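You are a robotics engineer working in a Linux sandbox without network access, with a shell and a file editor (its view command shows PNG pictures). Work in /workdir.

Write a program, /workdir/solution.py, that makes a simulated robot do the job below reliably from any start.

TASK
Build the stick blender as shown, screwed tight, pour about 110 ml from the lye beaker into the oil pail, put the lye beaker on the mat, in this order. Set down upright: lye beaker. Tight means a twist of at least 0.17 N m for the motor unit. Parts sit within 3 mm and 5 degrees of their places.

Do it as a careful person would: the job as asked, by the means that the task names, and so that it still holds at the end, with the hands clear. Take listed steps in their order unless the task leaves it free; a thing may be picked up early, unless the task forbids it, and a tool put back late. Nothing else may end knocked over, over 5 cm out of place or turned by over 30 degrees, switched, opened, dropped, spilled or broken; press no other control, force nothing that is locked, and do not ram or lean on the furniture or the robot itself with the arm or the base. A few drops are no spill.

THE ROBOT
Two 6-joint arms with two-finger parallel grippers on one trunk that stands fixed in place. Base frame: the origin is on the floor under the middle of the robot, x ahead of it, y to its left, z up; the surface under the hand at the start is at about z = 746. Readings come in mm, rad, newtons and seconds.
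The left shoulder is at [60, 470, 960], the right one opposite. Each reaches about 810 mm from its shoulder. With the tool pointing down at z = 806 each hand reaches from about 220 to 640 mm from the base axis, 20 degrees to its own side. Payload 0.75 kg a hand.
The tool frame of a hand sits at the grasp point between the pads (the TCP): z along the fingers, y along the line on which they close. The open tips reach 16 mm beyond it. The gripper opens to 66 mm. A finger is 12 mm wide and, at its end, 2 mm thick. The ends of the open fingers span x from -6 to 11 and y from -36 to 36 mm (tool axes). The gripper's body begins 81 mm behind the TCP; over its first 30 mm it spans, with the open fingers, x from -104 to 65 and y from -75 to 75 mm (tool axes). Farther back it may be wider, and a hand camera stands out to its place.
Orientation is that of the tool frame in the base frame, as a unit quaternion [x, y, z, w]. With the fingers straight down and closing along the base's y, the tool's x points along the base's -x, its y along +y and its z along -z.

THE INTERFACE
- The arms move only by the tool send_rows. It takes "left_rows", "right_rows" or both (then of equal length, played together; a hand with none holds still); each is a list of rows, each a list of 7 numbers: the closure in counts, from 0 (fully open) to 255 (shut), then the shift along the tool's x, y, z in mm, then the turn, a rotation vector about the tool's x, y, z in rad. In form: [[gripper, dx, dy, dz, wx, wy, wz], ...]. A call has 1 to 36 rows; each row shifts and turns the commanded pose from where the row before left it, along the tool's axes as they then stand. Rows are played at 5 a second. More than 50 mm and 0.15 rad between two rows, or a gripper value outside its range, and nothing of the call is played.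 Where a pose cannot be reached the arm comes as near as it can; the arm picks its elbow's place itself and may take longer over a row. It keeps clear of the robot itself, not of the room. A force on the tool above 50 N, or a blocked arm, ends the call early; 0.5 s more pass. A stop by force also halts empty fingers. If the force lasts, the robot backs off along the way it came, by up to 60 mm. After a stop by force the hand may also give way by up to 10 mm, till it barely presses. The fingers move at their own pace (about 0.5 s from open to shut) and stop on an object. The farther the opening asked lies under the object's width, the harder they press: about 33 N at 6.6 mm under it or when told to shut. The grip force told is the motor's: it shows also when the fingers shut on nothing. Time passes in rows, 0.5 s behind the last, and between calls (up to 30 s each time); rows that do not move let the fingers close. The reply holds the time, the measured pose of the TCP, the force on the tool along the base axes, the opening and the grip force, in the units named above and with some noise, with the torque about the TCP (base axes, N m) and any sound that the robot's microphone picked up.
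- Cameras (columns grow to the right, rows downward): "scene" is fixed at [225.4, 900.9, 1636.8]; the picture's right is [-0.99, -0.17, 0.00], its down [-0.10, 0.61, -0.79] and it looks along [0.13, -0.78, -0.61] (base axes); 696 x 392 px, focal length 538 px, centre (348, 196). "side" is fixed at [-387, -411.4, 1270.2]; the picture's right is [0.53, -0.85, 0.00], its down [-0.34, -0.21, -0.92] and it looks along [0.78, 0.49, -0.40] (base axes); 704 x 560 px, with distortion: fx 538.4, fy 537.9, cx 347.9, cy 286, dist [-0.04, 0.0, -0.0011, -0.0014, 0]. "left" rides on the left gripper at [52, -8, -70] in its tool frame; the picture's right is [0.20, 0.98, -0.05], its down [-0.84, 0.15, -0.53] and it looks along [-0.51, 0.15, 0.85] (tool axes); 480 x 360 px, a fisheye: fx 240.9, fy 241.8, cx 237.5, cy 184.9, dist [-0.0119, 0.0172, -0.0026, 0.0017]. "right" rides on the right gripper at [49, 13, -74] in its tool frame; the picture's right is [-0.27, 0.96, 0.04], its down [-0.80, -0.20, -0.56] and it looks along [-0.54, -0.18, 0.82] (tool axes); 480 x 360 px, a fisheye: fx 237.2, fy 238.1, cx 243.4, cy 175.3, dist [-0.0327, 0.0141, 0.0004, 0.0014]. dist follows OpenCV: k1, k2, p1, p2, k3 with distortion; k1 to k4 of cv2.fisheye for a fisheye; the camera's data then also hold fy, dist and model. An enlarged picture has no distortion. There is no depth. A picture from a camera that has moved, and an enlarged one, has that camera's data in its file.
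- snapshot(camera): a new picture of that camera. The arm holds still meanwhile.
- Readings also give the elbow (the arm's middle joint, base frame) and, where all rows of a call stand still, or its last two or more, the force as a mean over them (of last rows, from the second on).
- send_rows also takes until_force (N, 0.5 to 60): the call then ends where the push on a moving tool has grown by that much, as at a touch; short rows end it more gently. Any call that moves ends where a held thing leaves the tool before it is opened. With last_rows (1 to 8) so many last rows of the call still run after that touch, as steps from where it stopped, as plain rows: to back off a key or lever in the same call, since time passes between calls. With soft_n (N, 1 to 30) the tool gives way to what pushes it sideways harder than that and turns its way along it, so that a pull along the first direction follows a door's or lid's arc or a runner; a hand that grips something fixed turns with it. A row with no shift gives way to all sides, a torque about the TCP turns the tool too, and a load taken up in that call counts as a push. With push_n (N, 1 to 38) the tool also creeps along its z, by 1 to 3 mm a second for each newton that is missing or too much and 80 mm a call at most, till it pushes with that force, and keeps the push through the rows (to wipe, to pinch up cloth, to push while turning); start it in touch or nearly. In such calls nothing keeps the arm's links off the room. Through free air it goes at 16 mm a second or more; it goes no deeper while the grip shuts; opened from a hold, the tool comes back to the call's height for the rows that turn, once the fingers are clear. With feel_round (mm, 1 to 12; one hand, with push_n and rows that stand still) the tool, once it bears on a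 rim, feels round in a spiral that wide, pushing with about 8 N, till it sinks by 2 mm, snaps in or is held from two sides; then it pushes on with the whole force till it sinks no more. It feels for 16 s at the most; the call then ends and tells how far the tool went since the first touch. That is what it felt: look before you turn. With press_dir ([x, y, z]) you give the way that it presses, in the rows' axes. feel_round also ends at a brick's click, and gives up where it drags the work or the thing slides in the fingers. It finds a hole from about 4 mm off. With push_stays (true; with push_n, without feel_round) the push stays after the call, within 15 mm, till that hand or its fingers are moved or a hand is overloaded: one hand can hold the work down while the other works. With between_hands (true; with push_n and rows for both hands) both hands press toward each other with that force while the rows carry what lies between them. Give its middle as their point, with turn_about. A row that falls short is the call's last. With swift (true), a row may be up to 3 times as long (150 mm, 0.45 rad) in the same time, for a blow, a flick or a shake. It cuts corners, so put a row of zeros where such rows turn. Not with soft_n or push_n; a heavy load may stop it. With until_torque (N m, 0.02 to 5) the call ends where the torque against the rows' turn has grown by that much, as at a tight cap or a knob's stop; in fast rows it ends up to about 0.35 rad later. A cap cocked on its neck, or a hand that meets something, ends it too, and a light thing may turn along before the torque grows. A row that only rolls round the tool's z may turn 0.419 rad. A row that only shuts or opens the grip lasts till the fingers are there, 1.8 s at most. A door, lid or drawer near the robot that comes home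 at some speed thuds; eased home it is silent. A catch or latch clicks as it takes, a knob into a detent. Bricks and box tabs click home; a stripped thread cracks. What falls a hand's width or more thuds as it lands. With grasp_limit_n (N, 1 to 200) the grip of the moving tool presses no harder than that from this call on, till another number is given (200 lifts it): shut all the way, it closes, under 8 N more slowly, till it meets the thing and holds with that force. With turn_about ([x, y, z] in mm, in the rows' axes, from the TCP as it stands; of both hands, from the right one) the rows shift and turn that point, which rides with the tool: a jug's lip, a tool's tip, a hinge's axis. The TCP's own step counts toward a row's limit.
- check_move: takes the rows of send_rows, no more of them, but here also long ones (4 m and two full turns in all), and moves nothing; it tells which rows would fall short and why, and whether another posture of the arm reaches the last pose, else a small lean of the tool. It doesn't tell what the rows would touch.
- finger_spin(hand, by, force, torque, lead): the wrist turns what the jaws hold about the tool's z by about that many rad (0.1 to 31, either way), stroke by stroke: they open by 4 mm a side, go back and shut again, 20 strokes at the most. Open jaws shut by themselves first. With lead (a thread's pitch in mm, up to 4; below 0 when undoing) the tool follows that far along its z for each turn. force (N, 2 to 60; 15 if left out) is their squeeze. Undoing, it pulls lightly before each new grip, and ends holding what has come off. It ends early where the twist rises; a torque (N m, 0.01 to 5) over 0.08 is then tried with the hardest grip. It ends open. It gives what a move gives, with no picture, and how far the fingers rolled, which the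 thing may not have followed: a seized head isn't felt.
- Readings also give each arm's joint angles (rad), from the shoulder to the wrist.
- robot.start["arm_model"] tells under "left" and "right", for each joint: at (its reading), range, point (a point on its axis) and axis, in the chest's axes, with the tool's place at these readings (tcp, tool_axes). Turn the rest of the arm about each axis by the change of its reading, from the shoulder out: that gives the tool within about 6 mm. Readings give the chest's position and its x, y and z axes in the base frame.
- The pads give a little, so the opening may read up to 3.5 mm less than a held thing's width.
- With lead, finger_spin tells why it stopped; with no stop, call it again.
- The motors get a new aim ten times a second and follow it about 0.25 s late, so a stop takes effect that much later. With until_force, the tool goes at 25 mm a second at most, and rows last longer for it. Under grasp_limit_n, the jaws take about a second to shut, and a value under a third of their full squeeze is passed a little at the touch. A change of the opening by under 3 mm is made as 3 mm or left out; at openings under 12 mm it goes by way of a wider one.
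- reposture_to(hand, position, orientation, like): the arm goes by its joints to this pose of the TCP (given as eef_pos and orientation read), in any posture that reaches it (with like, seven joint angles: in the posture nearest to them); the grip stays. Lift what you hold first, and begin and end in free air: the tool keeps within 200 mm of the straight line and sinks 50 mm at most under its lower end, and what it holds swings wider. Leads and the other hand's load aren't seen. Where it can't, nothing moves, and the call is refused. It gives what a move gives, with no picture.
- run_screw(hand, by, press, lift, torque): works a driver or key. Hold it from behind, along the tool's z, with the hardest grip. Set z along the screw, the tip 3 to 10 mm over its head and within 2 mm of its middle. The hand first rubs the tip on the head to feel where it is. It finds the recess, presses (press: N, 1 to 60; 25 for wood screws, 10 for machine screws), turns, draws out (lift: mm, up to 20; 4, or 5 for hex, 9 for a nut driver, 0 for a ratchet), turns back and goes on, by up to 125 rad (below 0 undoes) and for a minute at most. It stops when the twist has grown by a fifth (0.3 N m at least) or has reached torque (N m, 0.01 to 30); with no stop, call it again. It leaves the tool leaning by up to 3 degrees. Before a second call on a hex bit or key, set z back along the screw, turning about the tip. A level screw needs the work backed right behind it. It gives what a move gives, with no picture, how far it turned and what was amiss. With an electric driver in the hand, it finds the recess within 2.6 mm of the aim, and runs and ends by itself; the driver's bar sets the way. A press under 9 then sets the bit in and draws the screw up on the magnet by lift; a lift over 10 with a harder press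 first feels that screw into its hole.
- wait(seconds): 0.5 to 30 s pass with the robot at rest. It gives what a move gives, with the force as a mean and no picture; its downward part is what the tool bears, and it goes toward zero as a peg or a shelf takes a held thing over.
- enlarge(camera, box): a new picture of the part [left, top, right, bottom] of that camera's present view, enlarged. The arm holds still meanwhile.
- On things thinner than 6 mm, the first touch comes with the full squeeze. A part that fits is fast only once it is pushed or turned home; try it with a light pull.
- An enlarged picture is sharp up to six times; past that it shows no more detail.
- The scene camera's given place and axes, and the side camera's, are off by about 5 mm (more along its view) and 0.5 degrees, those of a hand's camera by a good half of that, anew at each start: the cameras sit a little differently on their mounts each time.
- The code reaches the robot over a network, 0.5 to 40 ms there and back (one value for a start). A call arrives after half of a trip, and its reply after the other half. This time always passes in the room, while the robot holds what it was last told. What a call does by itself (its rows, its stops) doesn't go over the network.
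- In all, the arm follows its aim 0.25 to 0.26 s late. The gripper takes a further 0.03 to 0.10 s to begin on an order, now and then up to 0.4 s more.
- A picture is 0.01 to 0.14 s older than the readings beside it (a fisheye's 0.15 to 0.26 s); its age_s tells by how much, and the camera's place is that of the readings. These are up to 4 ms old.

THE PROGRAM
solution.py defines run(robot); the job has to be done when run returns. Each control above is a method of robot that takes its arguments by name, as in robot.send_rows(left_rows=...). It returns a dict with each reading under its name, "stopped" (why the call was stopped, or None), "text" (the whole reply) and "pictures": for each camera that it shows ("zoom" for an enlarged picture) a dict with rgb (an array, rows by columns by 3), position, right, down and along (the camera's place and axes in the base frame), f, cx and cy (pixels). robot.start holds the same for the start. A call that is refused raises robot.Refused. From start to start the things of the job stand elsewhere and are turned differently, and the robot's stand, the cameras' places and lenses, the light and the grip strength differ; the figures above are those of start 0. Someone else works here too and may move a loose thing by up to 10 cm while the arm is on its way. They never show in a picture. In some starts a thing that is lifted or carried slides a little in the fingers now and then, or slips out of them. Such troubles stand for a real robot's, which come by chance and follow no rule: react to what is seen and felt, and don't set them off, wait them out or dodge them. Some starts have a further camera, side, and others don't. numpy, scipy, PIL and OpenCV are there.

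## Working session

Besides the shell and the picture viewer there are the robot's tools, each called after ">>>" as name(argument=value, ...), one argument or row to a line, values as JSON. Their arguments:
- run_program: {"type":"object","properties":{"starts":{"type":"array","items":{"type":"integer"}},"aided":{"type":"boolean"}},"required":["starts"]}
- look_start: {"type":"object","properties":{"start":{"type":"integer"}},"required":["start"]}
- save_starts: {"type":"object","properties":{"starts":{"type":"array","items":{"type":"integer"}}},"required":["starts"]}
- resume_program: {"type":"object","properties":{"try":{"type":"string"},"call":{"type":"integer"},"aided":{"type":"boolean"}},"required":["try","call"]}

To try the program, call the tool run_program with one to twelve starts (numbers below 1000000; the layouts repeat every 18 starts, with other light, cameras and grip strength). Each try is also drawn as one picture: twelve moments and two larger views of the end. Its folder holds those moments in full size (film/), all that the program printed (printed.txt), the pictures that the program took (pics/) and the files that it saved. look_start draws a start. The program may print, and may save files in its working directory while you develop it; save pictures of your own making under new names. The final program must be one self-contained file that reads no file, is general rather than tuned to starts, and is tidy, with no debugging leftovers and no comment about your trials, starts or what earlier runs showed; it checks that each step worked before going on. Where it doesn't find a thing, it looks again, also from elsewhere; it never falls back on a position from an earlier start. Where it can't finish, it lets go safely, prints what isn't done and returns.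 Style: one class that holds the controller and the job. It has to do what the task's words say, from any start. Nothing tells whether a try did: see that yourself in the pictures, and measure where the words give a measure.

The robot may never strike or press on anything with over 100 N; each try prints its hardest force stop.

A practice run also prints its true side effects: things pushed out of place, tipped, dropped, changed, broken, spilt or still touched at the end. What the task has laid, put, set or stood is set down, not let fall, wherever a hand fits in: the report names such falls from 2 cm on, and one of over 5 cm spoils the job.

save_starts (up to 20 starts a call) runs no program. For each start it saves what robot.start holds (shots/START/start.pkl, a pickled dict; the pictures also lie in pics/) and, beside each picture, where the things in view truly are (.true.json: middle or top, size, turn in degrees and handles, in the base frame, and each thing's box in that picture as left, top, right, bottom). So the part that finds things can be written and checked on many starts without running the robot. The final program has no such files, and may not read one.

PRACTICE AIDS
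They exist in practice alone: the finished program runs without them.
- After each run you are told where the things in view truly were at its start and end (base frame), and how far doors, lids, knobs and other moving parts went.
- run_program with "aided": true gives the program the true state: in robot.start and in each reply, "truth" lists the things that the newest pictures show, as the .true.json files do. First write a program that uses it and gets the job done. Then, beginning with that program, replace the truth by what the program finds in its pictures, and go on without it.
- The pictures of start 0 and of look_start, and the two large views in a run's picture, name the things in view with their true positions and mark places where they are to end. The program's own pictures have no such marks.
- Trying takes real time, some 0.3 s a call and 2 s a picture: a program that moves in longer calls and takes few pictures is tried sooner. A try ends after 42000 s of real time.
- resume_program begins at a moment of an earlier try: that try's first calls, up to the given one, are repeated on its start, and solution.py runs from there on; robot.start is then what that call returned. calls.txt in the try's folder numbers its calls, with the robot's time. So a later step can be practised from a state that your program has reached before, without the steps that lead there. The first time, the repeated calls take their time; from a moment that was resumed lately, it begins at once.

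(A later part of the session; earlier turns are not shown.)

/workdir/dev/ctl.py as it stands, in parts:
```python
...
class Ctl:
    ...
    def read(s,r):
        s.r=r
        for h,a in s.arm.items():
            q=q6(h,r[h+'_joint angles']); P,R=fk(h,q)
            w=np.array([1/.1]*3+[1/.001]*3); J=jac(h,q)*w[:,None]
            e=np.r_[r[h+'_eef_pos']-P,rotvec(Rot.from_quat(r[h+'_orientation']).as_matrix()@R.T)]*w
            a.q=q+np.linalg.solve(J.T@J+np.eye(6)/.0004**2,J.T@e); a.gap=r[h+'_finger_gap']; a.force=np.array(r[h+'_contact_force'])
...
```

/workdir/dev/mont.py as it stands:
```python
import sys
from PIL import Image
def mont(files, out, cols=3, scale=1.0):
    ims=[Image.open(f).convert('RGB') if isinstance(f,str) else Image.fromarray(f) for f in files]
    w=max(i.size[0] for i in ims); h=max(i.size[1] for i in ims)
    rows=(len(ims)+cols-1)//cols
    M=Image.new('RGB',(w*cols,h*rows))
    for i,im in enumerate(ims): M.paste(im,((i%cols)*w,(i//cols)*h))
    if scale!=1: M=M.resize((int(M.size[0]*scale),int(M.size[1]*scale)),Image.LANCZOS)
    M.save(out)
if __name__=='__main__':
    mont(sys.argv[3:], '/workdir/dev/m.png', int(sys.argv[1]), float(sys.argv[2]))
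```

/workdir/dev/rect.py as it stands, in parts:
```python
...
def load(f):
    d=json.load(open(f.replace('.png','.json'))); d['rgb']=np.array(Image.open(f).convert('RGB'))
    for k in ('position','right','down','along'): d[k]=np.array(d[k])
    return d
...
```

View /workdir/dev/m.png

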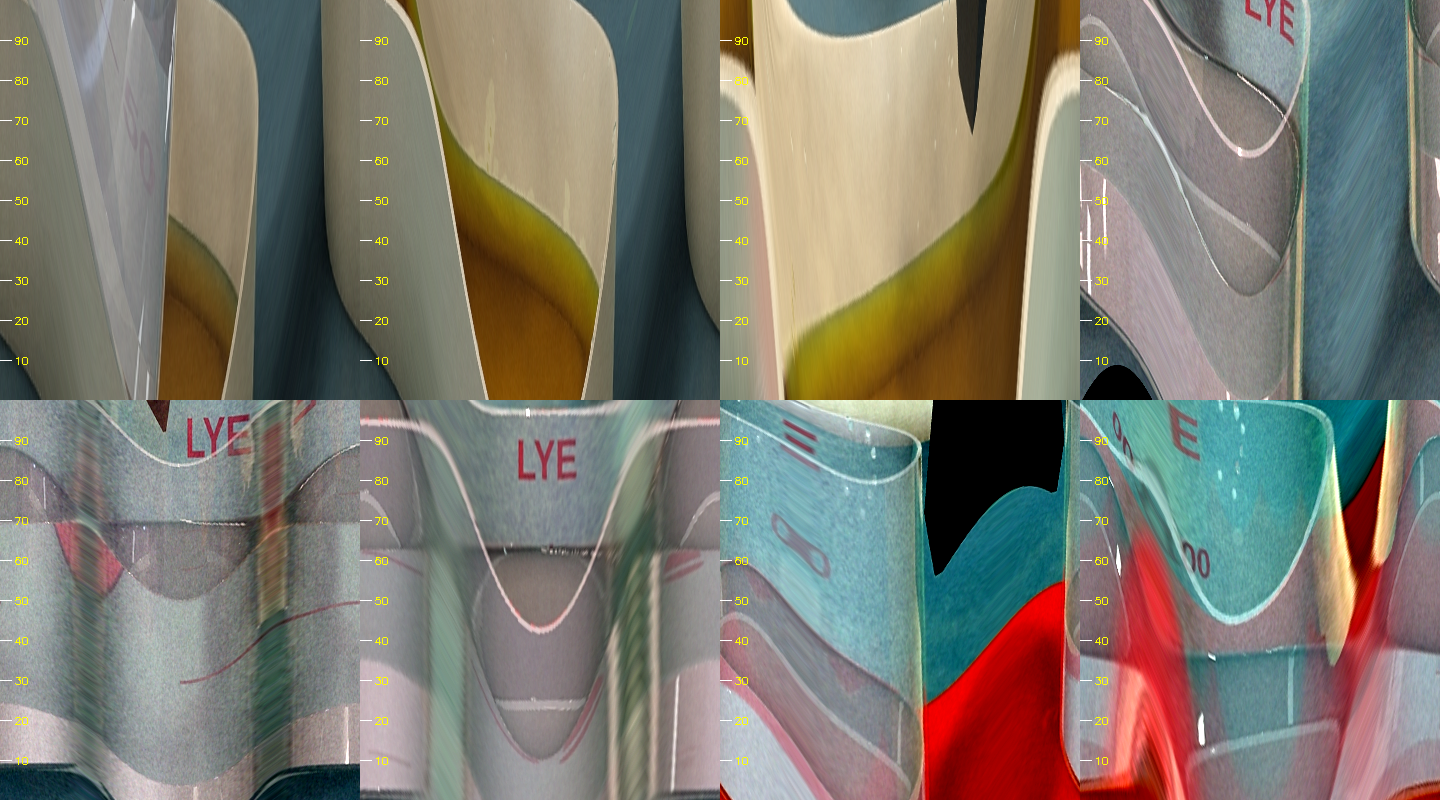

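```bash
cd /workdir && df -h . | tail -1; du -sh runs; python3 - <<'E'
import pickle,json,glob,cv2,scipy,numpy
print(cv2.__version__,scipy.__version__,numpy.__version__)
for r,ns in (('014',(26,50)),('019',(102,128))):
    L=pickle.load(open(f'/workdir/runs/{r}_start3/log.pkl','rb'))
    for n in ns: print(L[n][3]['stopped'],[l for l in L[n][3]['text'].split('\n') if 'reach' in l],(L[n][4]['left'][1]-L[n][4]['left'][0]).round(3),(L[n+3][4]['left'][1]-L[n+3][4]['left'][0]).round(3))
S={}
for f in sorted(glob.glob('shots/*/pics/*.true.json')):
    for t in json.load(open(f)): S.setdefault(t['name'],set()).add(tuple(t['size']))
for k,v in S.items(): print(k,sorted(v)[:3],sorted(v)[-2:],len(v))
s=pickle.load(open('shots/3/start.pkl','rb')); print([k for k in s]); print({k:v for k,v in s['pictures']['left'].items() if k!='rgb'})
print(open('runs/023_start3/pics/642_zoom.json').read())
E
```

```text
/dev/vda        252G  2.0G   80G   3% /
542M	runs
4.12.0 1.16.1 2.3.5
stopped in row 7 (left hand): the force on the tool passed its limit at 64 N (the readings are from after the stop); the commanded pose is now the measured one [] [ 0.     0.093  0.014  0.002 -0.063  0.028] [ 0.     0.113  0.002  0.005 -0.065  0.023]
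None ["left hand out of reach, approached as far as the arm can: row 1 (row 1: the arm can't take that pose from this posture; short by 0.0 mm and 0.07 rad)"] [-0.     0.175  0.021  0.017 -0.068  0.026] [-0.006  0.155 -0.093  0.044  0.06  -0.023]
None ["left hand out of reach, approached as far as the arm can: row 1 (row 1: the arm can't take that pose from this posture; short by 0.0 mm and 0.07 rad)"] [0.002 0.035 0.004 0.03  0.013 0.012] [ 0.001 -0.009 -0.011 -0.007  0.011  0.074]
None ["left hand out of reach, approached as far as the arm can: row 1 (row 1: the arm can't take that pose from this posture; short by 0.0 mm and 0.07 rad)"] [ 0.01   0.03  -0.012  0.111  0.053 -0.053] [-0.002 -0.039 -0.024 -0.006  0.013  0.17 ]Traceback (most recent call last):
  File "<stdin>", line 8, in <module>
TypeError: string indices must be integers, not 'str'
```

```bash
cd /workdir && ls dev && ls runs && wc -l dev/*.py
```

```text
ba.py
ba1.py
ba2.py
ba3.py
ba4.py
ctl.py
e1.py
e10.py
e11.py
e12.py
e13.py
e2.py
e3.py
e4.py
e5.py
e6.py
e7.py
e8.py
e9.py
ffit.py
ffit2.py
h12.pkl
h15.pkl
h3.pkl
kfit.py
kfit2.py
kfit3.py
kfit4.py
kin.py
last.sh
lib6.py
m.png
m2.png
m_scene0.png
m_scene1.png
m_side0.png
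m_side1.png
mont.py
o12.txt
o15.txt
o3.txt
off.py
overview.py
plot.py
rect.py
sweep.pkl
t1.py
t2.py
t3.py
t4.py
t5.py
t6.py
t7.py
vis.py
w12.pkl
w15.pkl
w3.pkl
wb12.pkl
wb15.pkl
wb3.pkl
002_start0
003_start0
004_start12
004_start15
004_start3
005_start3
006_start3
007_start3
008_start3
009_start3
010_start3
011_start3
012_start3
013_start3
014_start3
015_start3
016_start3
017_start3
018_start3
019_start3
020_start3
021_start3
022_start3
023_start3
   83 dev/ba.py
   20 dev/ba1.py
   34 dev/ba2.py
   18 dev/ba3.py
   18 dev/ba4.py
  105 dev/ctl.py
   30 dev/e1.py
   17 dev/e10.py
   19 dev/e11.py
   15 dev/e12.py
    8 dev/e13.py
   40 dev/e2.py
   19 dev/e3.py
   11 dev/e4.py
   14 dev/e5.py
   46 dev/e6.py
    9 dev/e7.py
   22 dev/e8.py
   12 dev/e9.py
   20 dev/ffit.py
   29 dev/ffit2.py
   31 dev/kfit.py
   25 dev/kfit2.py
   32 dev/kfit3.py
   14 dev/kfit4.py
   40 dev/kin.py
   48 dev/lib6.py
   12 dev/mont.py
   44 dev/off.py
   20 dev/overview.py
   11 dev/plot.py
   26 dev/rect.py
    9 dev/t1.py
   23 dev/t2.py
   12 dev/t3.py
   26 dev/t4.py
    9 dev/t5.py
   30 dev/t6.py
   24 dev/t7.py
  107 dev/vis.py
 1132 total
```

```bash
cd /workdir && cat dev/kin.py dev/ctl.py
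```

```text
import numpy as np, pickle, time
from scipy.spatial.transform import Rotation as Rot
SIDE = {'left': 1.0, 'right': -1.0}
UP, FORE, HAND, KINK = 305.85, 300.0, 199.7, 0.19595
def rx(a): c,s=np.cos(a),np.sin(a); return np.array([[1,0,0],[0,c,-s],[0,s,c]])
def ry(a): c,s=np.cos(a),np.sin(a); return np.array([[c,0,s],[0,1,0],[-s,0,c]])
def rz(a): c,s=np.cos(a),np.sin(a); return np.array([[c,-s,0],[s,c,0],[0,0,1]])
def q6(hand, q7):
    m = -SIDE[hand]
    return np.array([m*q7[0], q7[1], q7[3], m*q7[4], q7[5], m*q7[6]])
def q7(hand, q):
    m = -SIDE[hand]
    return [float(v) for v in (m*q[0], q[1], 0, q[2], m*q[3], q[4], m*q[5])]
def chain(hand, q):
    S = np.array([60, 470*SIDE[hand], 960.])
    R0 = rz(q[0]); R1 = R0@ry(q[1]+KINK); E = S + R1[:,2]*UP
    R2 = R0@ry(q[1]+q[2]); W = E + R2[:,2]*FORE
    R3 = R2@rz(q[3]); R4 = R3@ry(q[4]); R5 = R4@rz(q[5])
    P = W + R5[:,2]*HAND
    return P, R5, np.array([S,S,E,W,W,W]), np.array([[0,0,1.],R0[:,1],R0[:,1],R2[:,2],R3[:,1],R4[:,2]])
def fk(hand,q): return chain(hand,q)[:2]
LO = np.array([-3.05,-1.815,0.035,-3.05,-1.83,-3.05]); HI = np.array([3.05,1.2217,3.1,3.05,2.199,3.05])
def ik(hand,P,R):
    S = np.array([60, 470*SIDE[hand], 960.])
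    W = P - R[:,2]*HAND - S
    d = np.linalg.norm(W)
    c = (d*d-UP*UP-FORE*FORE)/(2*UP*FORE)
    if abs(c)>1: return []
    b = np.arccos(c); q0 = np.arctan2(W[1],W[0])
    q1 = np.arctan2(np.hypot(W[0],W[1]),W[2]) - np.arctan2(FORE*np.sin(b),UP+FORE*np.cos(b)) - KINK
    q2 = b+KINK
    M = (rz(q0)@ry(q1+q2)).T@R
    out=[]
    for s in (1,-1):
        q4 = s*np.arccos(np.clip(M[2,2],-1,1)); q3=np.arctan2(s*M[1,2],s*M[0,2]); q5=np.arctan2(s*M[2,1],-s*M[2,0])
        q=np.array([q0,q1,q2,q3,q4,q5])
        if (q>=LO).all() and (q<=HI).all(): out.append(q)
    return out
def tool(az,pitch,roll=0):
    return rz(az)@ry(np.pi/2+pitch)@rz(roll)
from types import SimpleNamespace as NS
def turn(v): return Rot.from_rotvec(v).as_matrix()
def rotvec(R): return Rot.from_matrix(R).as_rotvec()
def grav(h,q):
    P,R,pts,ax=chain(h,q); t=np.zeros(6)
    for m,c,k in [(0.8,pts[1]+.65*(pts[2]-pts[1]),2),(0.75,pts[2]+.6*(pts[3]-pts[2]),3),(0.75,pts[3]+R@[-15,0,85],6)]:
        t[:k]+=(ax[:k]*np.cross(c-pts[:k],[0,0,-m*9.81e-3])).sum(1)
    return t
def jac(h,q):
    P,R,pts,ax=chain(h,q); return np.vstack([np.cross(ax,P-pts).T,ax.T])
SOFT=np.array([5,3.7,1.6,12,8,10])*1e-3; DRY=np.array([3.5,11.5,7,3,4,4.5])*1e-3; LOADED=np.array([0,1.2,0,0,0,0])*1e-3
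class Ctl:
    def __init__(s,robot):
        s.robot=robot; s.n=0; s.f=open('log.txt','w'); s.log=[]
        s.arm={h:NS(q=None,cmd=None,grip=0,off=np.zeros(6),base=np.zeros(3),bias=np.zeros((2,6)),way=np.ones(6)) for h in SIDE}
        s.read(robot.start if 'left_eef_pos' in robot.start else robot.wait(seconds=.5))
    def say(s,*a): print(s.n,*a,file=s.f,flush=True)
    def read(s,r):
        s.r=r
        for h,a in s.arm.items():
            q=q6(h,r[h+'_joint angles']); P,R=fk(h,q)
            w=np.array([1/.1]*3+[1/.001]*3); J=jac(h,q)*w[:,None]
            e=np.r_[r[h+'_eef_pos']-P,rotvec(Rot.from_quat(r[h+'_orientation']).as_matrix()@R.T)]*w
            a.q=q+np.linalg.solve(J.T@J+np.eye(6)/.0004**2,J.T@e); a.gap=r[h+'_finger_gap']; a.force=np.array(r[h+'_contact_force'])
    def call(s,name,**kw):
        r=getattr(s.robot,name)(**kw); s.n+=1
        if 'left_eef_pos' in r: s.read(r)
        s.log.append((s.n,name,kw,{k:v for k,v in r.items() if k!='pictures'},{h:(a.q,a.cmd) for h,a in s.arm.items()}))
        extra=[l for l in r['text'].split('\n') if not l.startswith(('t:','left_','right_','chest','left joints','right joints','taken','stops so far')) and 'times; it has' not in l]
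        if r['stopped'] or extra: s.say('   !!',name,r['stopped'],extra)
        if r['stopped'] and not any(k.startswith('until') for k in kw): raise RuntimeError(r['stopped'])
        return r
    def pose(s,h,q=None):
        a=s.arm[h]; P,R=fk(h,(a.q if q is None else q)+a.off); return P+a.base,R
    def joints(s,h,P,R,near=None):
        a=s.arm[h]; near=a.q if near is None else near
        return min((q-a.off for q in ik(h,P-a.base,R)),key=lambda q:abs(q-near).sum())
    def jump(s,h,q):
        P,R=fk(h,q)
        s.call('reposture_to',hand=h,position=list(P),orientation=list(Rot.from_matrix(R).as_quat()),like=q7(h,q)); s.arm[h].cmd=q
    def play(s,h,cmds,**kw):
        a=s.arm[h]; rows=[]; P,R=fk(h,a.cmd)
        for c in cmds:
            n=int(max(max(np.linalg.norm(v[:3])/42,np.linalg.norm(v[3:])/.125) for v in (jac(h,q)@(c-a.cmd) for q in np.linspace(a.cmd,c,7))))+1
            for k in range(1,n+1):
                P1,R1=fk(h,a.cmd+(c-a.cmd)*k/n); rows.append([a.grip,*(R.T@(P1-P)).tolist(),*rotvec(R.T@R1).tolist()]); P,R=P1,R1
            a.cmd=c
        for i in range(0,len(rows),36): r=s.call('send_rows',**{h+'_rows':rows[i:i+36]},**kw)
        return r
    def lead(s,h,q,way):
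        t=grav(h,q); return -SOFT*t+way*(DRY+LOADED*abs(t))+np.where(way>0,*s.arm[h].bias)
    def follow(s,h,path,learn=True,rest=1,force=None,**kw):
        a=s.arm[h]; q=q0=a.q; cmds=[]; way=a.way
        for q1 in path:
            extra=0 if force is None else SOFT*(jac(h,q1)[:3].T@force)/1e3
            new=np.where(abs(q1-q)>6e-4,np.sign(q1-q),way)
            if not cmds and (new!=way).any(): cmds.append(np.where(new!=way,q+s.lead(h,q,new)-new*.002+extra,a.cmd))
            way=new; cmds.append(q1+s.lead(h,q1,way)+extra); q=np.where(abs(q1-q)>6e-4,q1,q)
        a.way=way; r=s.play(h,cmds+cmds[-1:]*rest,**kw)
        if learn:
            a.bias[(way<0).astype(int),np.arange(6)]+=.45*np.clip(path[-1]-a.q,-.015,.015)
        return r
    def line(s,h,P,R,step=15,**kw):
        P0,R0=s.pose(h); w=rotvec(R@R0.T); L=max(np.linalg.norm(P-P0),200*np.linalg.norm(w))
        d=[0.]; 
        while d[-1]+min(step,2+d[-1])<L: d.append(d[-1]+min(step,2+d[-1]))
        path=[s.arm[h].q]
        for k in 1-np.array(d[::-1])/L: path.append(s.joints(h,P0+(P-P0)*k,turn(w*k)@R0,path[-1]))
        return s.follow(h,path[1:],**kw)
    def go(s,h,P,R,near=None):
        q=s.joints(h,P,R,near); a=s.arm[h]; a.way=np.sign(q-a.q); s.jump(h,q+s.lead(h,q,a.way))
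    def err(s,h,P,R,pt=np.zeros(3)):
        P0,R0=s.pose(h); return P0+R0@pt-P-R@pt,np.degrees(rotvec(R0@R.T))
    def settle(s,h,P,R,pt=np.zeros(3),tol=.5,n=10,verbose=True):
        E=[]
        for k in range(n):
            e=s.err(h,P,R,pt); E.append(np.linalg.norm(e[0][:2]))
            if E[-1]<tol and abs(e[0][2])<2*tol+.5 and np.linalg.norm(e[1])<1: break
            s.line(h,P,R)
        if verbose: s.say('  settle',np.array(E),*s.err(h,P,R,pt),'q4 %.2f'%s.arm[h].q[4])
        return k
    def grip(s,h,g,**kw):
        s.arm[h].grip=g; return s.play(h,[s.arm[h].cmd]*2,**kw)
    def truth(s,*names):
        T={}
        for c in ('scene','side'):
            T.update({t['name']:t for t in s.call('snapshot',camera=c)['truth']})
            if all(n in T for n in names) and names: break
        for n in names: s.say('  truth',T.get(n))
        return T
    def zoom(s,cam,X,size):
        c=s.call('snapshot',camera=cam)['pictures'][cam]; p=np.array(X)-c['position']; y=np.array([p@c['right'],p@c['down'],p@c['along']])
        r=np.hypot(*y[:2]); u=y[:2]*(np.arctan2(r,y[2])/r if c.get('model')=='fisheye' else 1/y[2])*c['f']+[c['cx'],c['cy']]; w=size/2*c['f']/np.linalg.norm(p)
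        H,W=c['rgb'].shape[:2]
        try: s.call('enlarge',camera=cam,box=np.clip([*(u-w),*(u+w)],0,[W,H,W,H]).tolist()); s.say('  zoom',cam)
        except s.robot.Refused as e: s.say('  zoom refused',cam)
    def cal3(s):
        a=s.arm['left']; a.off=np.radians([-.57,-.13+.1,.5+1.0,1.78,1.69+.05,-1.58]); a.base=np.array([8.15,-1.51,1.43])
        a.off=np.radians([-.57,-.13-.04,.5+.11,1.78,1.69+.05,-1.58])
        a=s.arm['right']; a.off=np.radians([1.63,.26+.04,-.46,-4.65,-.63,-.79]); a.base=np.array([-3.87,1.89,-.59])
np.set_printoptions(precision=2,suppress=True,linewidth=200)
def run(robot):
    c=Ctl(robot)
    try: job(c)
    finally: pickle.dump(c.log,open('log.pkl','wb'))
```

```bash
cd /workdir && cat dev/vis.py dev/off.py dev/ba.py dev/ba4.py
```

```text
import numpy as np, cv2
from types import SimpleNamespace as NS
from scipy.spatial.transform import Rotation as Rot
def unit(v): return v/np.linalg.norm(v,axis=-1,keepdims=True)
def turn(v): return Rot.from_rotvec(v).as_matrix()
# profile rows: radius, height, ring weight (0: no visible edge there), 1 if the wall to the next row is an outer wall
PROFILES = {
 'rod': [(0,0,0,0),(16,0,0,0),(16,3,1,0),(6,3,0,0),(4,9,0,1),(4,143.5,0,0),(2.3,146,0,0),(0,146,0,0)],
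 'shaft': [(28,0,0,0),(30,0,1,1),(30,18,1,1),(26,28,0,1),(12.5,40,1,1),(12.5,95,1,1),(26,124,0,0),(26,128,1,0),(18,128,1,1),(18,138.5,0,0),(16.5,140,1,0),(4.5,140,1,0),(4.5,120,0,0)],
 'coupling': [(0,0,0,0),(9.6,0,1,1),(9.6,17.5,0,0),(7.6,20,1,0),(0,20,0,0)],
 'motor': [(0,14,0,0),(19,14,0,0),(19.5,0,0,0),(27,0,1,1),(27,13.5,1,1),(27,125,1,0),(19.4,125,1,0),(18,115,0,0),(0,115,0,0)],
 'battery': [(0,0,0,0),(17,0,0,0),(17,10,0,0),(27,10,1,1),(27,43,0,0),(22,48,1,0),(0,48,0,0)],
 'pail': [(0,0,0,0),(64,0,0,1),(74,95.3,1,0),(72,95.3,0,0),(62,3,0,0),(0,3,0,0)],
 'beaker': [(25.3,0,0,1),(28,95.3,1,0)],
 'jig': [(38,16,1,1),(38,26,1,0),(33,26,1,0),(31,16,0,0),(21,16,0,1),(21,28,0,0),(17.5,28,0,0),(16.5,24,0,0),(0,24,0,0)],
}
SLABS = {'jig': [64.8,64.8,14.6], 'mat': [65,65,3], 'leaflet':[198,143,.5]}
def thing(name,p,R=np.eye(3),s=1.):
    return NS(name=name,p=np.array(p,float),R=np.array(R,float),s=s,profile=np.array(PROFILES.get(name,np.zeros((0,4))),float),slab=np.array(SLABS[name],float) if name in SLABS else None)
def make_view(pic):
    lab=cv2.cvtColor(pic['rgb'].astype(np.float32)/255,cv2.COLOR_RGB2Lab)
    lab=cv2.GaussianBlur(lab,(0,0),0.8)*np.float32([1,1.3,1.3])
    return NS(rgb=pic['rgb'],lab=lab,f=np.array([pic['f'],pic.get('fy',pic['f'])]),c=np.array([pic['cx'],pic['cy']])-0.5,
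              model=pic.get('model'),dist=pic.get('dist'),size=np.array(lab.shape[1::-1]),
              p=np.array(pic['position'],float),R=Rot.from_matrix(np.column_stack([pic['right'],pic['down'],pic['along']])).as_matrix())
def pixel(v,Y):
    """camera-frame points to pixels"""
    if v.model=='fisheye':
        r=np.hypot(Y[...,0],Y[...,1])+1e-9; a=np.arctan2(r,Y[...,2]); b=np.minimum(a,1.4)**2; k=v.dist
        xy=Y[...,:2]*(a*(1+b*(k[0]+b*(k[1]+b*(k[2]+b*k[3]))))/r)[...,None]
    else:
        xy=Y[...,:2]/np.maximum(Y[...,2:],1e-3)
        if v.dist is not None:
            k=v.dist; x,y=xy[...,0],xy[...,1]; b=np.minimum(x*x+y*y,1.5); g=1+b*(k[0]+b*(k[1]+b*k[4]))
            xy=np.stack([x*g+2*k[2]*x*y+k[3]*(b+2*x*x),y*g+k[2]*(b+2*y*y)+2*k[3]*x*y],-1)
    return xy*v.f+v.c
def project(v,X): return pixel(v,(X-v.p)@v.R)
def outline(t,eye,n=48):
    """edge points and tangents of a thing seen from eye"""
    e=(eye-t.p)@t.R/t.s
    X=[];T=[];K=[]
    a=np.arctan2(e[1],e[0]); d=np.hypot(e[0],e[1])
    for i,(r,z,w,wall) in enumerate(t.profile):
        if w:
            m=n if r>8 else n//3
            b=a+(np.arange(m)+.5)*2*np.pi/m
            X.append(np.c_[r*np.cos(b),r*np.sin(b),np.full(m,z)]); T.append(np.c_[-np.sin(b),np.cos(b),np.zeros(m)]); K.append(np.full(m,i))
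        if wall:
            r1,z1=t.profile[i+1,:2]; k=(r1-r)/(z1-z); c=(r+k*(e[2]-z))/d
            m=max(2,int(abs(PROFILES[t.name][i+1][1]-PROFILES[t.name][i][1])*n/200)); u=((np.arange(m)+.5)/m)[:,None]
            for sg in (-1,1):
                b=a+sg*np.arccos(np.clip(c,-1,1)); A=np.array([r*np.cos(b),r*np.sin(b),z]); B=np.array([r1*np.cos(b),r1*np.sin(b),z1])
                X.append(A+u*(B-A)); T.append(np.tile(unit(B-A),(m,1))); K.append(np.full(m,100+i if abs(c)<1 else -1))
    if t.slab is not None:
        C=np.array([[1,1,1],[-1,1,1],[-1,-1,1],[1,-1,1],[1,1,1]])*t.slab; m=n//3; u=((np.arange(m)+.5)/m*.92+.04)[:,None]
        for A,B in zip(C,C[1:]):
            X.append(A+u*(B-A)); T.append(np.tile(unit(B-A),(m,1))); K.append(np.full(m,200))
    return t.p+t.s*np.vstack(X)@t.R.T, np.vstack(T)@t.R.T, np.concatenate(K)
def hidden(t,X,eye,grow=0.):
    """which of the points X are hidden from eye by the thing"""
    A=(X-t.p)@t.R/t.s; D=(eye-t.p)@t.R/t.s-A; L=np.linalg.norm(D,axis=1); D=D/L[:,None]
    out=np.zeros(len(X),bool)
    with np.errstate(all='ignore'):
        for (r,z,_,_),(r1,z1,_,_) in zip(t.profile,t.profile[1:]):
            if abs(z1-z)<.3:
                s=(z-A[:,2])/D[:,2]; q=np.hypot(A[:,0]+s*D[:,0],A[:,1]+s*D[:,1])
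                out|=(s>1.5)&(s<L)&(q>min(r,r1))&(q<max(r,r1)+grow); continue
            k=(r1-r)/(z1-z); q=r+grow-.05+k*(A[:,2]-z)
            a=D[:,0]**2+D[:,1]**2-(k*D[:,2])**2; b=A[:,0]*D[:,0]+A[:,1]*D[:,1]-q*k*D[:,2]; c=A[:,0]**2+A[:,1]**2-q*q
            root=np.sqrt(b*b-a*c)
            for s in ((-b+root)/a,(-b-root)/a):
                h=A[:,2]+s*D[:,2]; out|=(s>1.5)&(s<L)&(h>min(z,z1))&(h<max(z,z1))
        if t.slab is not None:
            u=(t.slab*[-1,-1,0]-A)/D; w=(t.slab-A)/D
            near=np.minimum(u,w).max(1); far=np.maximum(u,w).min(1)
            out|=(far>np.maximum(near,0)+.5)&(near<L)&(far>1.5)
    return out
def visible(v,t,others,n=48):
    X,T,K=outline(t,v.p,n)
    Y=(X-v.p)@v.R; u=pixel(v,Y)
    ok=(K>=0)&(Y[:,2]>5)&(u>3).all(1)&(u<v.size-4).all(1)
    if v.model=='fisheye': ok&=np.hypot(*(u-v.size/2).T)<235
    if getattr(v,'mask',None) is not None: ok[ok]=~v.mask[u[ok,1].astype(int),u[ok,0].astype(int)]
    for o in others:
        if o.name!='beaker' and ok.any(): ok[ok]=~hidden(o,X[ok],v.p,0 if o is t else 1.5)
    return X,T,K,ok
def match(v,X,T,sigma):
    """nearest strong edge across each model edge: pixel, normal, offset (px), strength"""
    u=project(v,X); d=unit(project(v,X+.3*T)-u); n=np.c_[-d[:,1],d[:,0]]
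    L=int(np.ceil(2.5*np.max(sigma)))+2
    s=np.arange(-L,L+1)
    g=(u[:,None,None]+s[None,:,None,None]*n[:,None,None]+np.array([-2,0,2.])[None,None,:,None]*d[:,None,None]).astype(np.float32)
    c=cv2.remap(v.lab,g.reshape(len(u),-1,2),None,cv2.INTER_LINEAR,borderMode=cv2.BORDER_REPLICATE).reshape(len(u),len(s),3,3)
    m=c.mean(2); G=np.linalg.norm(m[:,2:]-m[:,:-2],axis=2)/2
    along=np.linalg.norm(c[:,1:-1,2]-c[:,1:-1,0],axis=2)/4
    peak=(G[:,1:-1]>=G[:,:-2])&(G[:,1:-1]>G[:,2:])&(G[:,1:-1]>2*along[:,1:-1])
    S=np.sqrt(G[:,1:-1])*peak*np.exp(-.5*(s[2:-2]/np.reshape(sigma,(-1,1)))**2)*np.clip(G[:,1:-1]/v.noise-1,0,1)
    j=S.argmax(1); i=np.arange(len(u)); a,b,c=G[i,j],G[i,j+1],G[i,j+2]
    off=s[2:-2][j]+np.clip(.5*(a-c)/np.minimum(a-2*b+c,-1e-6),-.5,.5)
    return u,n,off,np.where(S[i,j]>0,np.clip(b/v.noise/2-.5,0,1),0)
def noise(v):
    g=np.linalg.norm(v.lab[::3,2:]-v.lab[::3,:-2],axis=2)/2
    v.noise=max(.45,1.5*float(np.median(g[v.lab[::3,2:,0]>15])))
def pixel_gradient(v,X,n):
    """world gradient of the pixel coordinate along n"""
    u=project(v,X)
    return np.stack([((project(v,X+.05*e)-u)*n).sum(1)/.05 for e in np.eye(3)],1)
import json, pickle, glob, os, numpy as np, cv2, sys
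from PIL import Image
from mont import mont
from vis import *
import kin
np.set_printoptions(precision=2,suppress=True,linewidth=200)
NAMES={'beater rod':'rod','blender shaft':'shaft','drive coupling':'coupling','motor unit':'motor','battery pack':'battery','lye beaker':'beaker','oil pail':'pail','mat':'mat'}
def loadpic(f):
    d=json.load(open(f.replace('.png','.json'))); d['rgb']=np.array(Image.open(f).convert('RGB'))
    for k in ('position','right','down','along'): d[k]=np.array(d[k])
    return d
def loadview(f):
    v=make_view(loadpic(f)); noise(v); v.file=f; return v
def truth_things(T):
    z0=T['oil pail']['foot_top_z'][0]; s=(T['beater rod']['size'][2]+T['blender shaft']['size'][2]+T['motor unit']['size'][2])/(146+140+125)
    W={}
    for k,n in NAMES.items():
        t=T[k]; c=np.array(t.get('centre',t.get('top'))); R=kin.rz(np.radians(t['yaw']))
        W[n]=thing(n,[c[0],c[1],z0],R,s if n not in('beaker','pail','mat') else 1.)
    return W,z0,s
def draw(v,W,k=1,col=(255,255,0)):
    im=cv2.resize(v.rgb,None,fx=k,fy=k,interpolation=cv2.INTER_CUBIC)
    for t in W:
        X,T,K,ok=visible(v,t,W)
        for u in project(v,X[ok]): 
            x,y=((u+.5)*k).astype(int); im[y,x]=col
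            if k>1: im[y-1:y+1,x-1:x+1]=col
    return im
def ray(v,u):
    y=np.array([*((np.array(u)-v.c)/v.f),1.])
    for _ in range(30): y[:2]+=(u-pixel(v,y))/v.f
    return v.R@y
def onplane(v,u,z):
    d=ray(v,u); return v.p+d*(z-v.p[2])/d[2]
def drawres(v,W,sg=3,k=1,occ=None):
    im=cv2.resize(v.rgb,None,fx=k,fy=k,interpolation=cv2.INTER_CUBIC)
    for t in W:
        X,T,K,ok=visible(v,t,occ or W)
        if ok.sum()<3: continue
        u,n,off,w=match(v,X[ok],T[ok],sg)
        for a,b,o,ww in zip(u,n,off,w):
            p=tuple(((a+.5)*k).astype(int).tolist()); q=tuple(((a+.5+5*o*b*(ww>0))*k).astype(int).tolist())
            cv2.line(im,p,q,(255,255,0) if ww>0 else (255,0,255),1)
    return im
from off import *
import copy, time
def coarse(v,W,rng=8,roll=5):
    X=[];T=[]
    for t in W:
        x,tt,K,ok=visible(v,t,W,24); X.append(x[ok]); T.append(tt[ok])
    X=np.vstack(X);T=np.vstack(T)
    u=project(v,X); d=unit(project(v,X+T)-u)
    _,i=np.unique((u//4).astype(int),axis=0,return_index=True); X=X[i]; d=d[i]
    b=(np.round(np.arctan2(d[:,0],-d[:,1])/np.pi*8).astype(int))%8
    gx=cv2.Sobel(v.lab,-1,1,0)/8; gy=cv2.Sobel(v.lab,-1,0,1)/8
    M=[]
    for k in range(8):
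        a=k*np.pi/8; g=np.linalg.norm(gx*np.cos(a)+gy*np.sin(a),axis=2)-1.5*np.linalg.norm(-gx*np.sin(a)+gy*np.cos(a),axis=2)
        g=np.clip(g/5,0,1).astype(np.float32); g=cv2.GaussianBlur(g,(0,0),1.2); M.append(g-cv2.GaussianBlur(g,(0,0),8))
    M=np.array(M); Y=(X-v.p)@v.R
    g=np.radians(np.array([(a,b_,c) for a in np.arange(-rng,rng+.1,.5) for b_ in np.arange(-rng,rng+.1,.5) for c in np.arange(-roll,roll+.1,1.25)]))
    U=pixel(v,np.einsum('nj,kji->kni',Y,turn(g))); U=np.clip(np.round(U),0,v.size-1).astype(int)
    S=M[b[None],U[...,1],U[...,0]].mean(1); k=S.argmax()
    return v.R@turn(g[k]),S[k]
def fingermask(v):
    m=(v.lab[...,0]<13).astype(np.uint8); m=cv2.morphologyEx(m,cv2.MORPH_OPEN,np.ones((7,7)))
    n,l,st,_=cv2.connectedComponentsWithStats(m); big=np.where(st[:,4]>2500)[0]; m=np.isin(l,big[big>0]).astype(np.uint8)
    v.mask=cv2.dilate(m,np.ones((13,13)))>0
def apply(t,key,d):
    if key in 'xyz': t.p=t.p+d*np.eye(3)['xyz'.index(key)]
    elif key=='yaw': t.R=kin.rz(d/50)@t.R
    elif key=='lean': t.R=t.R@kin.rx(d/50)
    elif key=='tx': t.R=kin.rx(d/50)@t.R
    elif key=='ty': t.R=kin.ry(d/50)@t.R
    elif key=='s': t.s+=d/100
    elif key=='sq': t.slab[:2]+=d
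    elif key[:4]=='slab': t.slab[int(key[4])]+=d
    elif key[0]=='r': t.profile[eval(key[1:]),0]+=d
    elif key[0]=='h': t.profile[eval(key[1:]),1]+=d
def solve(scenes,params,sig,prior_cam=(30,.1),stats=False):
    """scenes: list of (W, shots); shots: list of lists of views; params: name->NS(uses=[(thing,key)],sd,val)"""
    P=list(params.values()); shots=[s for W,S in scenes for s in S]; n=len(P)+6*len(shots)
    H=np.zeros((n,n)); g=np.zeros(n); uses={}; st={}
    for i,p in enumerate(P):
        H[i,i]+=1/p.sd**2; g[i]-=p.val/p.sd**2
        for t,key in p.uses: uses.setdefault(id(t),[]).append((i,key))
    k=len(P); tot=[]
    for W,S in scenes:
        for shot in S:
            ci=list(range(k,k+6)); k+=6; H[ci,ci]+=np.repeat(1/np.array(prior_cam)**2,3); good=[]
            for v in shot:
                for t in W:
                    X,T,K,ok=visible(v,t,W)
                    if ok.sum()<5: continue
                    zoom=v.f[0]/shot[0].f[0]; sg=max(1.,sig*zoom**.8)
                    u,nn,off,w=match(v,X[ok],T[ok],sg); G=pixel_gradient(v,X[ok],nn)
                    J=[-G,-np.cross(X[ok]-v.p,G)]; idx=list(ci)
                    for i,key in uses.get(id(t),[]):
                        t2=copy.deepcopy(t); apply(t2,key,.01); J.append(((outline(t2,v.p)[0]-X)[ok]*G).sum(1)[:,None]/.01); idx.append(i)
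                    J=np.hstack(J); good.append((abs(off)<1.2)&(w>0))
                    mm=np.linalg.norm(G,axis=1)
                    w=w/(1+(off/(.5*sg))**2)**2/(1+(.5*mm)**2)
                    H[np.ix_(idx,idx)]+=J.T@(J*w[:,None]); g[idx]+=J.T@(w*off)
                    if stats and zoom>1:
                        for kk in np.unique(K[ok]): st.setdefault((t.name,kk),[]).append(good[-1][K[ok]==kk])
            shot[0].good=np.concatenate(good).mean() if good else 0; tot.append(shot[0].good); shot[0].H=H[np.ix_(ci,ci)].copy()
    d=np.linalg.solve(H,g)*1.3
    for i,p in enumerate(P):
        p.val+=d[i]
        for t,key in p.uses: apply(t,key,d[i])
    for j,shot in enumerate(shots):
        e=d[len(P)+6*j:][:6]
        for v in shot: v.p=v.p+e[:3]; v.R=turn(e[3:])@v.R
    if stats: print({f'{k[0]}{k[1]}':round(float(np.concatenate(x).mean()),2) for k,x in st.items()})
    return np.array(tot)
def par(uses,sd): return NS(uses=uses,sd=sd,val=0.)
def load_shots(r):
    shots=[]
    for f in sorted(glob.glob(r+'pics/*.png')):
        b=os.path.basename(f); n=int(b[:3]); cam=b[4:-4]
        if n==0: continue
        v=loadview(f); v.n=n
        if cam!='zoom': shots.append([v]); v.cam=cam
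        else: shots[-1].append(v)
        if shots[-1][0].cam in('left','right'): fingermask(v)
        v.p0=v.p.copy(); v.R0=v.R.copy()
    return shots
from ba import *
s=int(sys.argv[1]); r=f'../runs/005_start{s}/'
W0,F=pickle.load(open(f'wb{s}.pkl','rb')); S=load_shots(r)[2:]; T,log=pickle.load(open(r+'log.pkl','rb'))
W=[thing(n,t.p,t.R,t.s) for n,t in W0.items() if n!='leaflet']
waits=[l[3] for l in log if l[1]=='wait']; out=[]; ims=[]
for sh,w in zip(S,waits):
    h=sh[0].cam
    try: R,sc=coarse(sh[0],W)
    except Exception as e: continue
    for v in sh: v.R=R
    for sig in (4,4,3,3,2,2,2,1.5,1.5,1,1): solve([(W,[sh[:1]])],{},sig,prior_cam=(3,.1))
    for v in sh: v.p,v.R=sh[0].p,sh[0].R
    for sig in (2,1.5,1.5,1.5,1,1,1,.7,.7): q=solve([(W,[sh])],{},sig)
    v=sh[0]; P=np.array(w[h+'_eef_pos']); D=v.R@v.R0.T; dP=v.p+D@(P-v.p0)-P
    sd=np.sqrt(np.diag(np.linalg.inv(v.H)))[:3].max()
    out.append(dict(h=h,q=kin.q6(h,w[h+'_joint angles']),P=P,p0=v.p0,R0=v.R0,p=v.p,R=v.R,good=q[0],sd=sd,H=v.H,w=w))
    if 0: print(h,out[-1]['q'],'%.2f %.2f sd %.2f'%(sc,q[0],sd),'dTCP',dP.round(1),'dRtool',np.degrees(kin.fk(h,out[-1]['q'])[1].T@Rot.from_matrix(D).as_rotvec()).round(1))
pickle.dump(out,open(f'sweep.pkl','wb'))
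```

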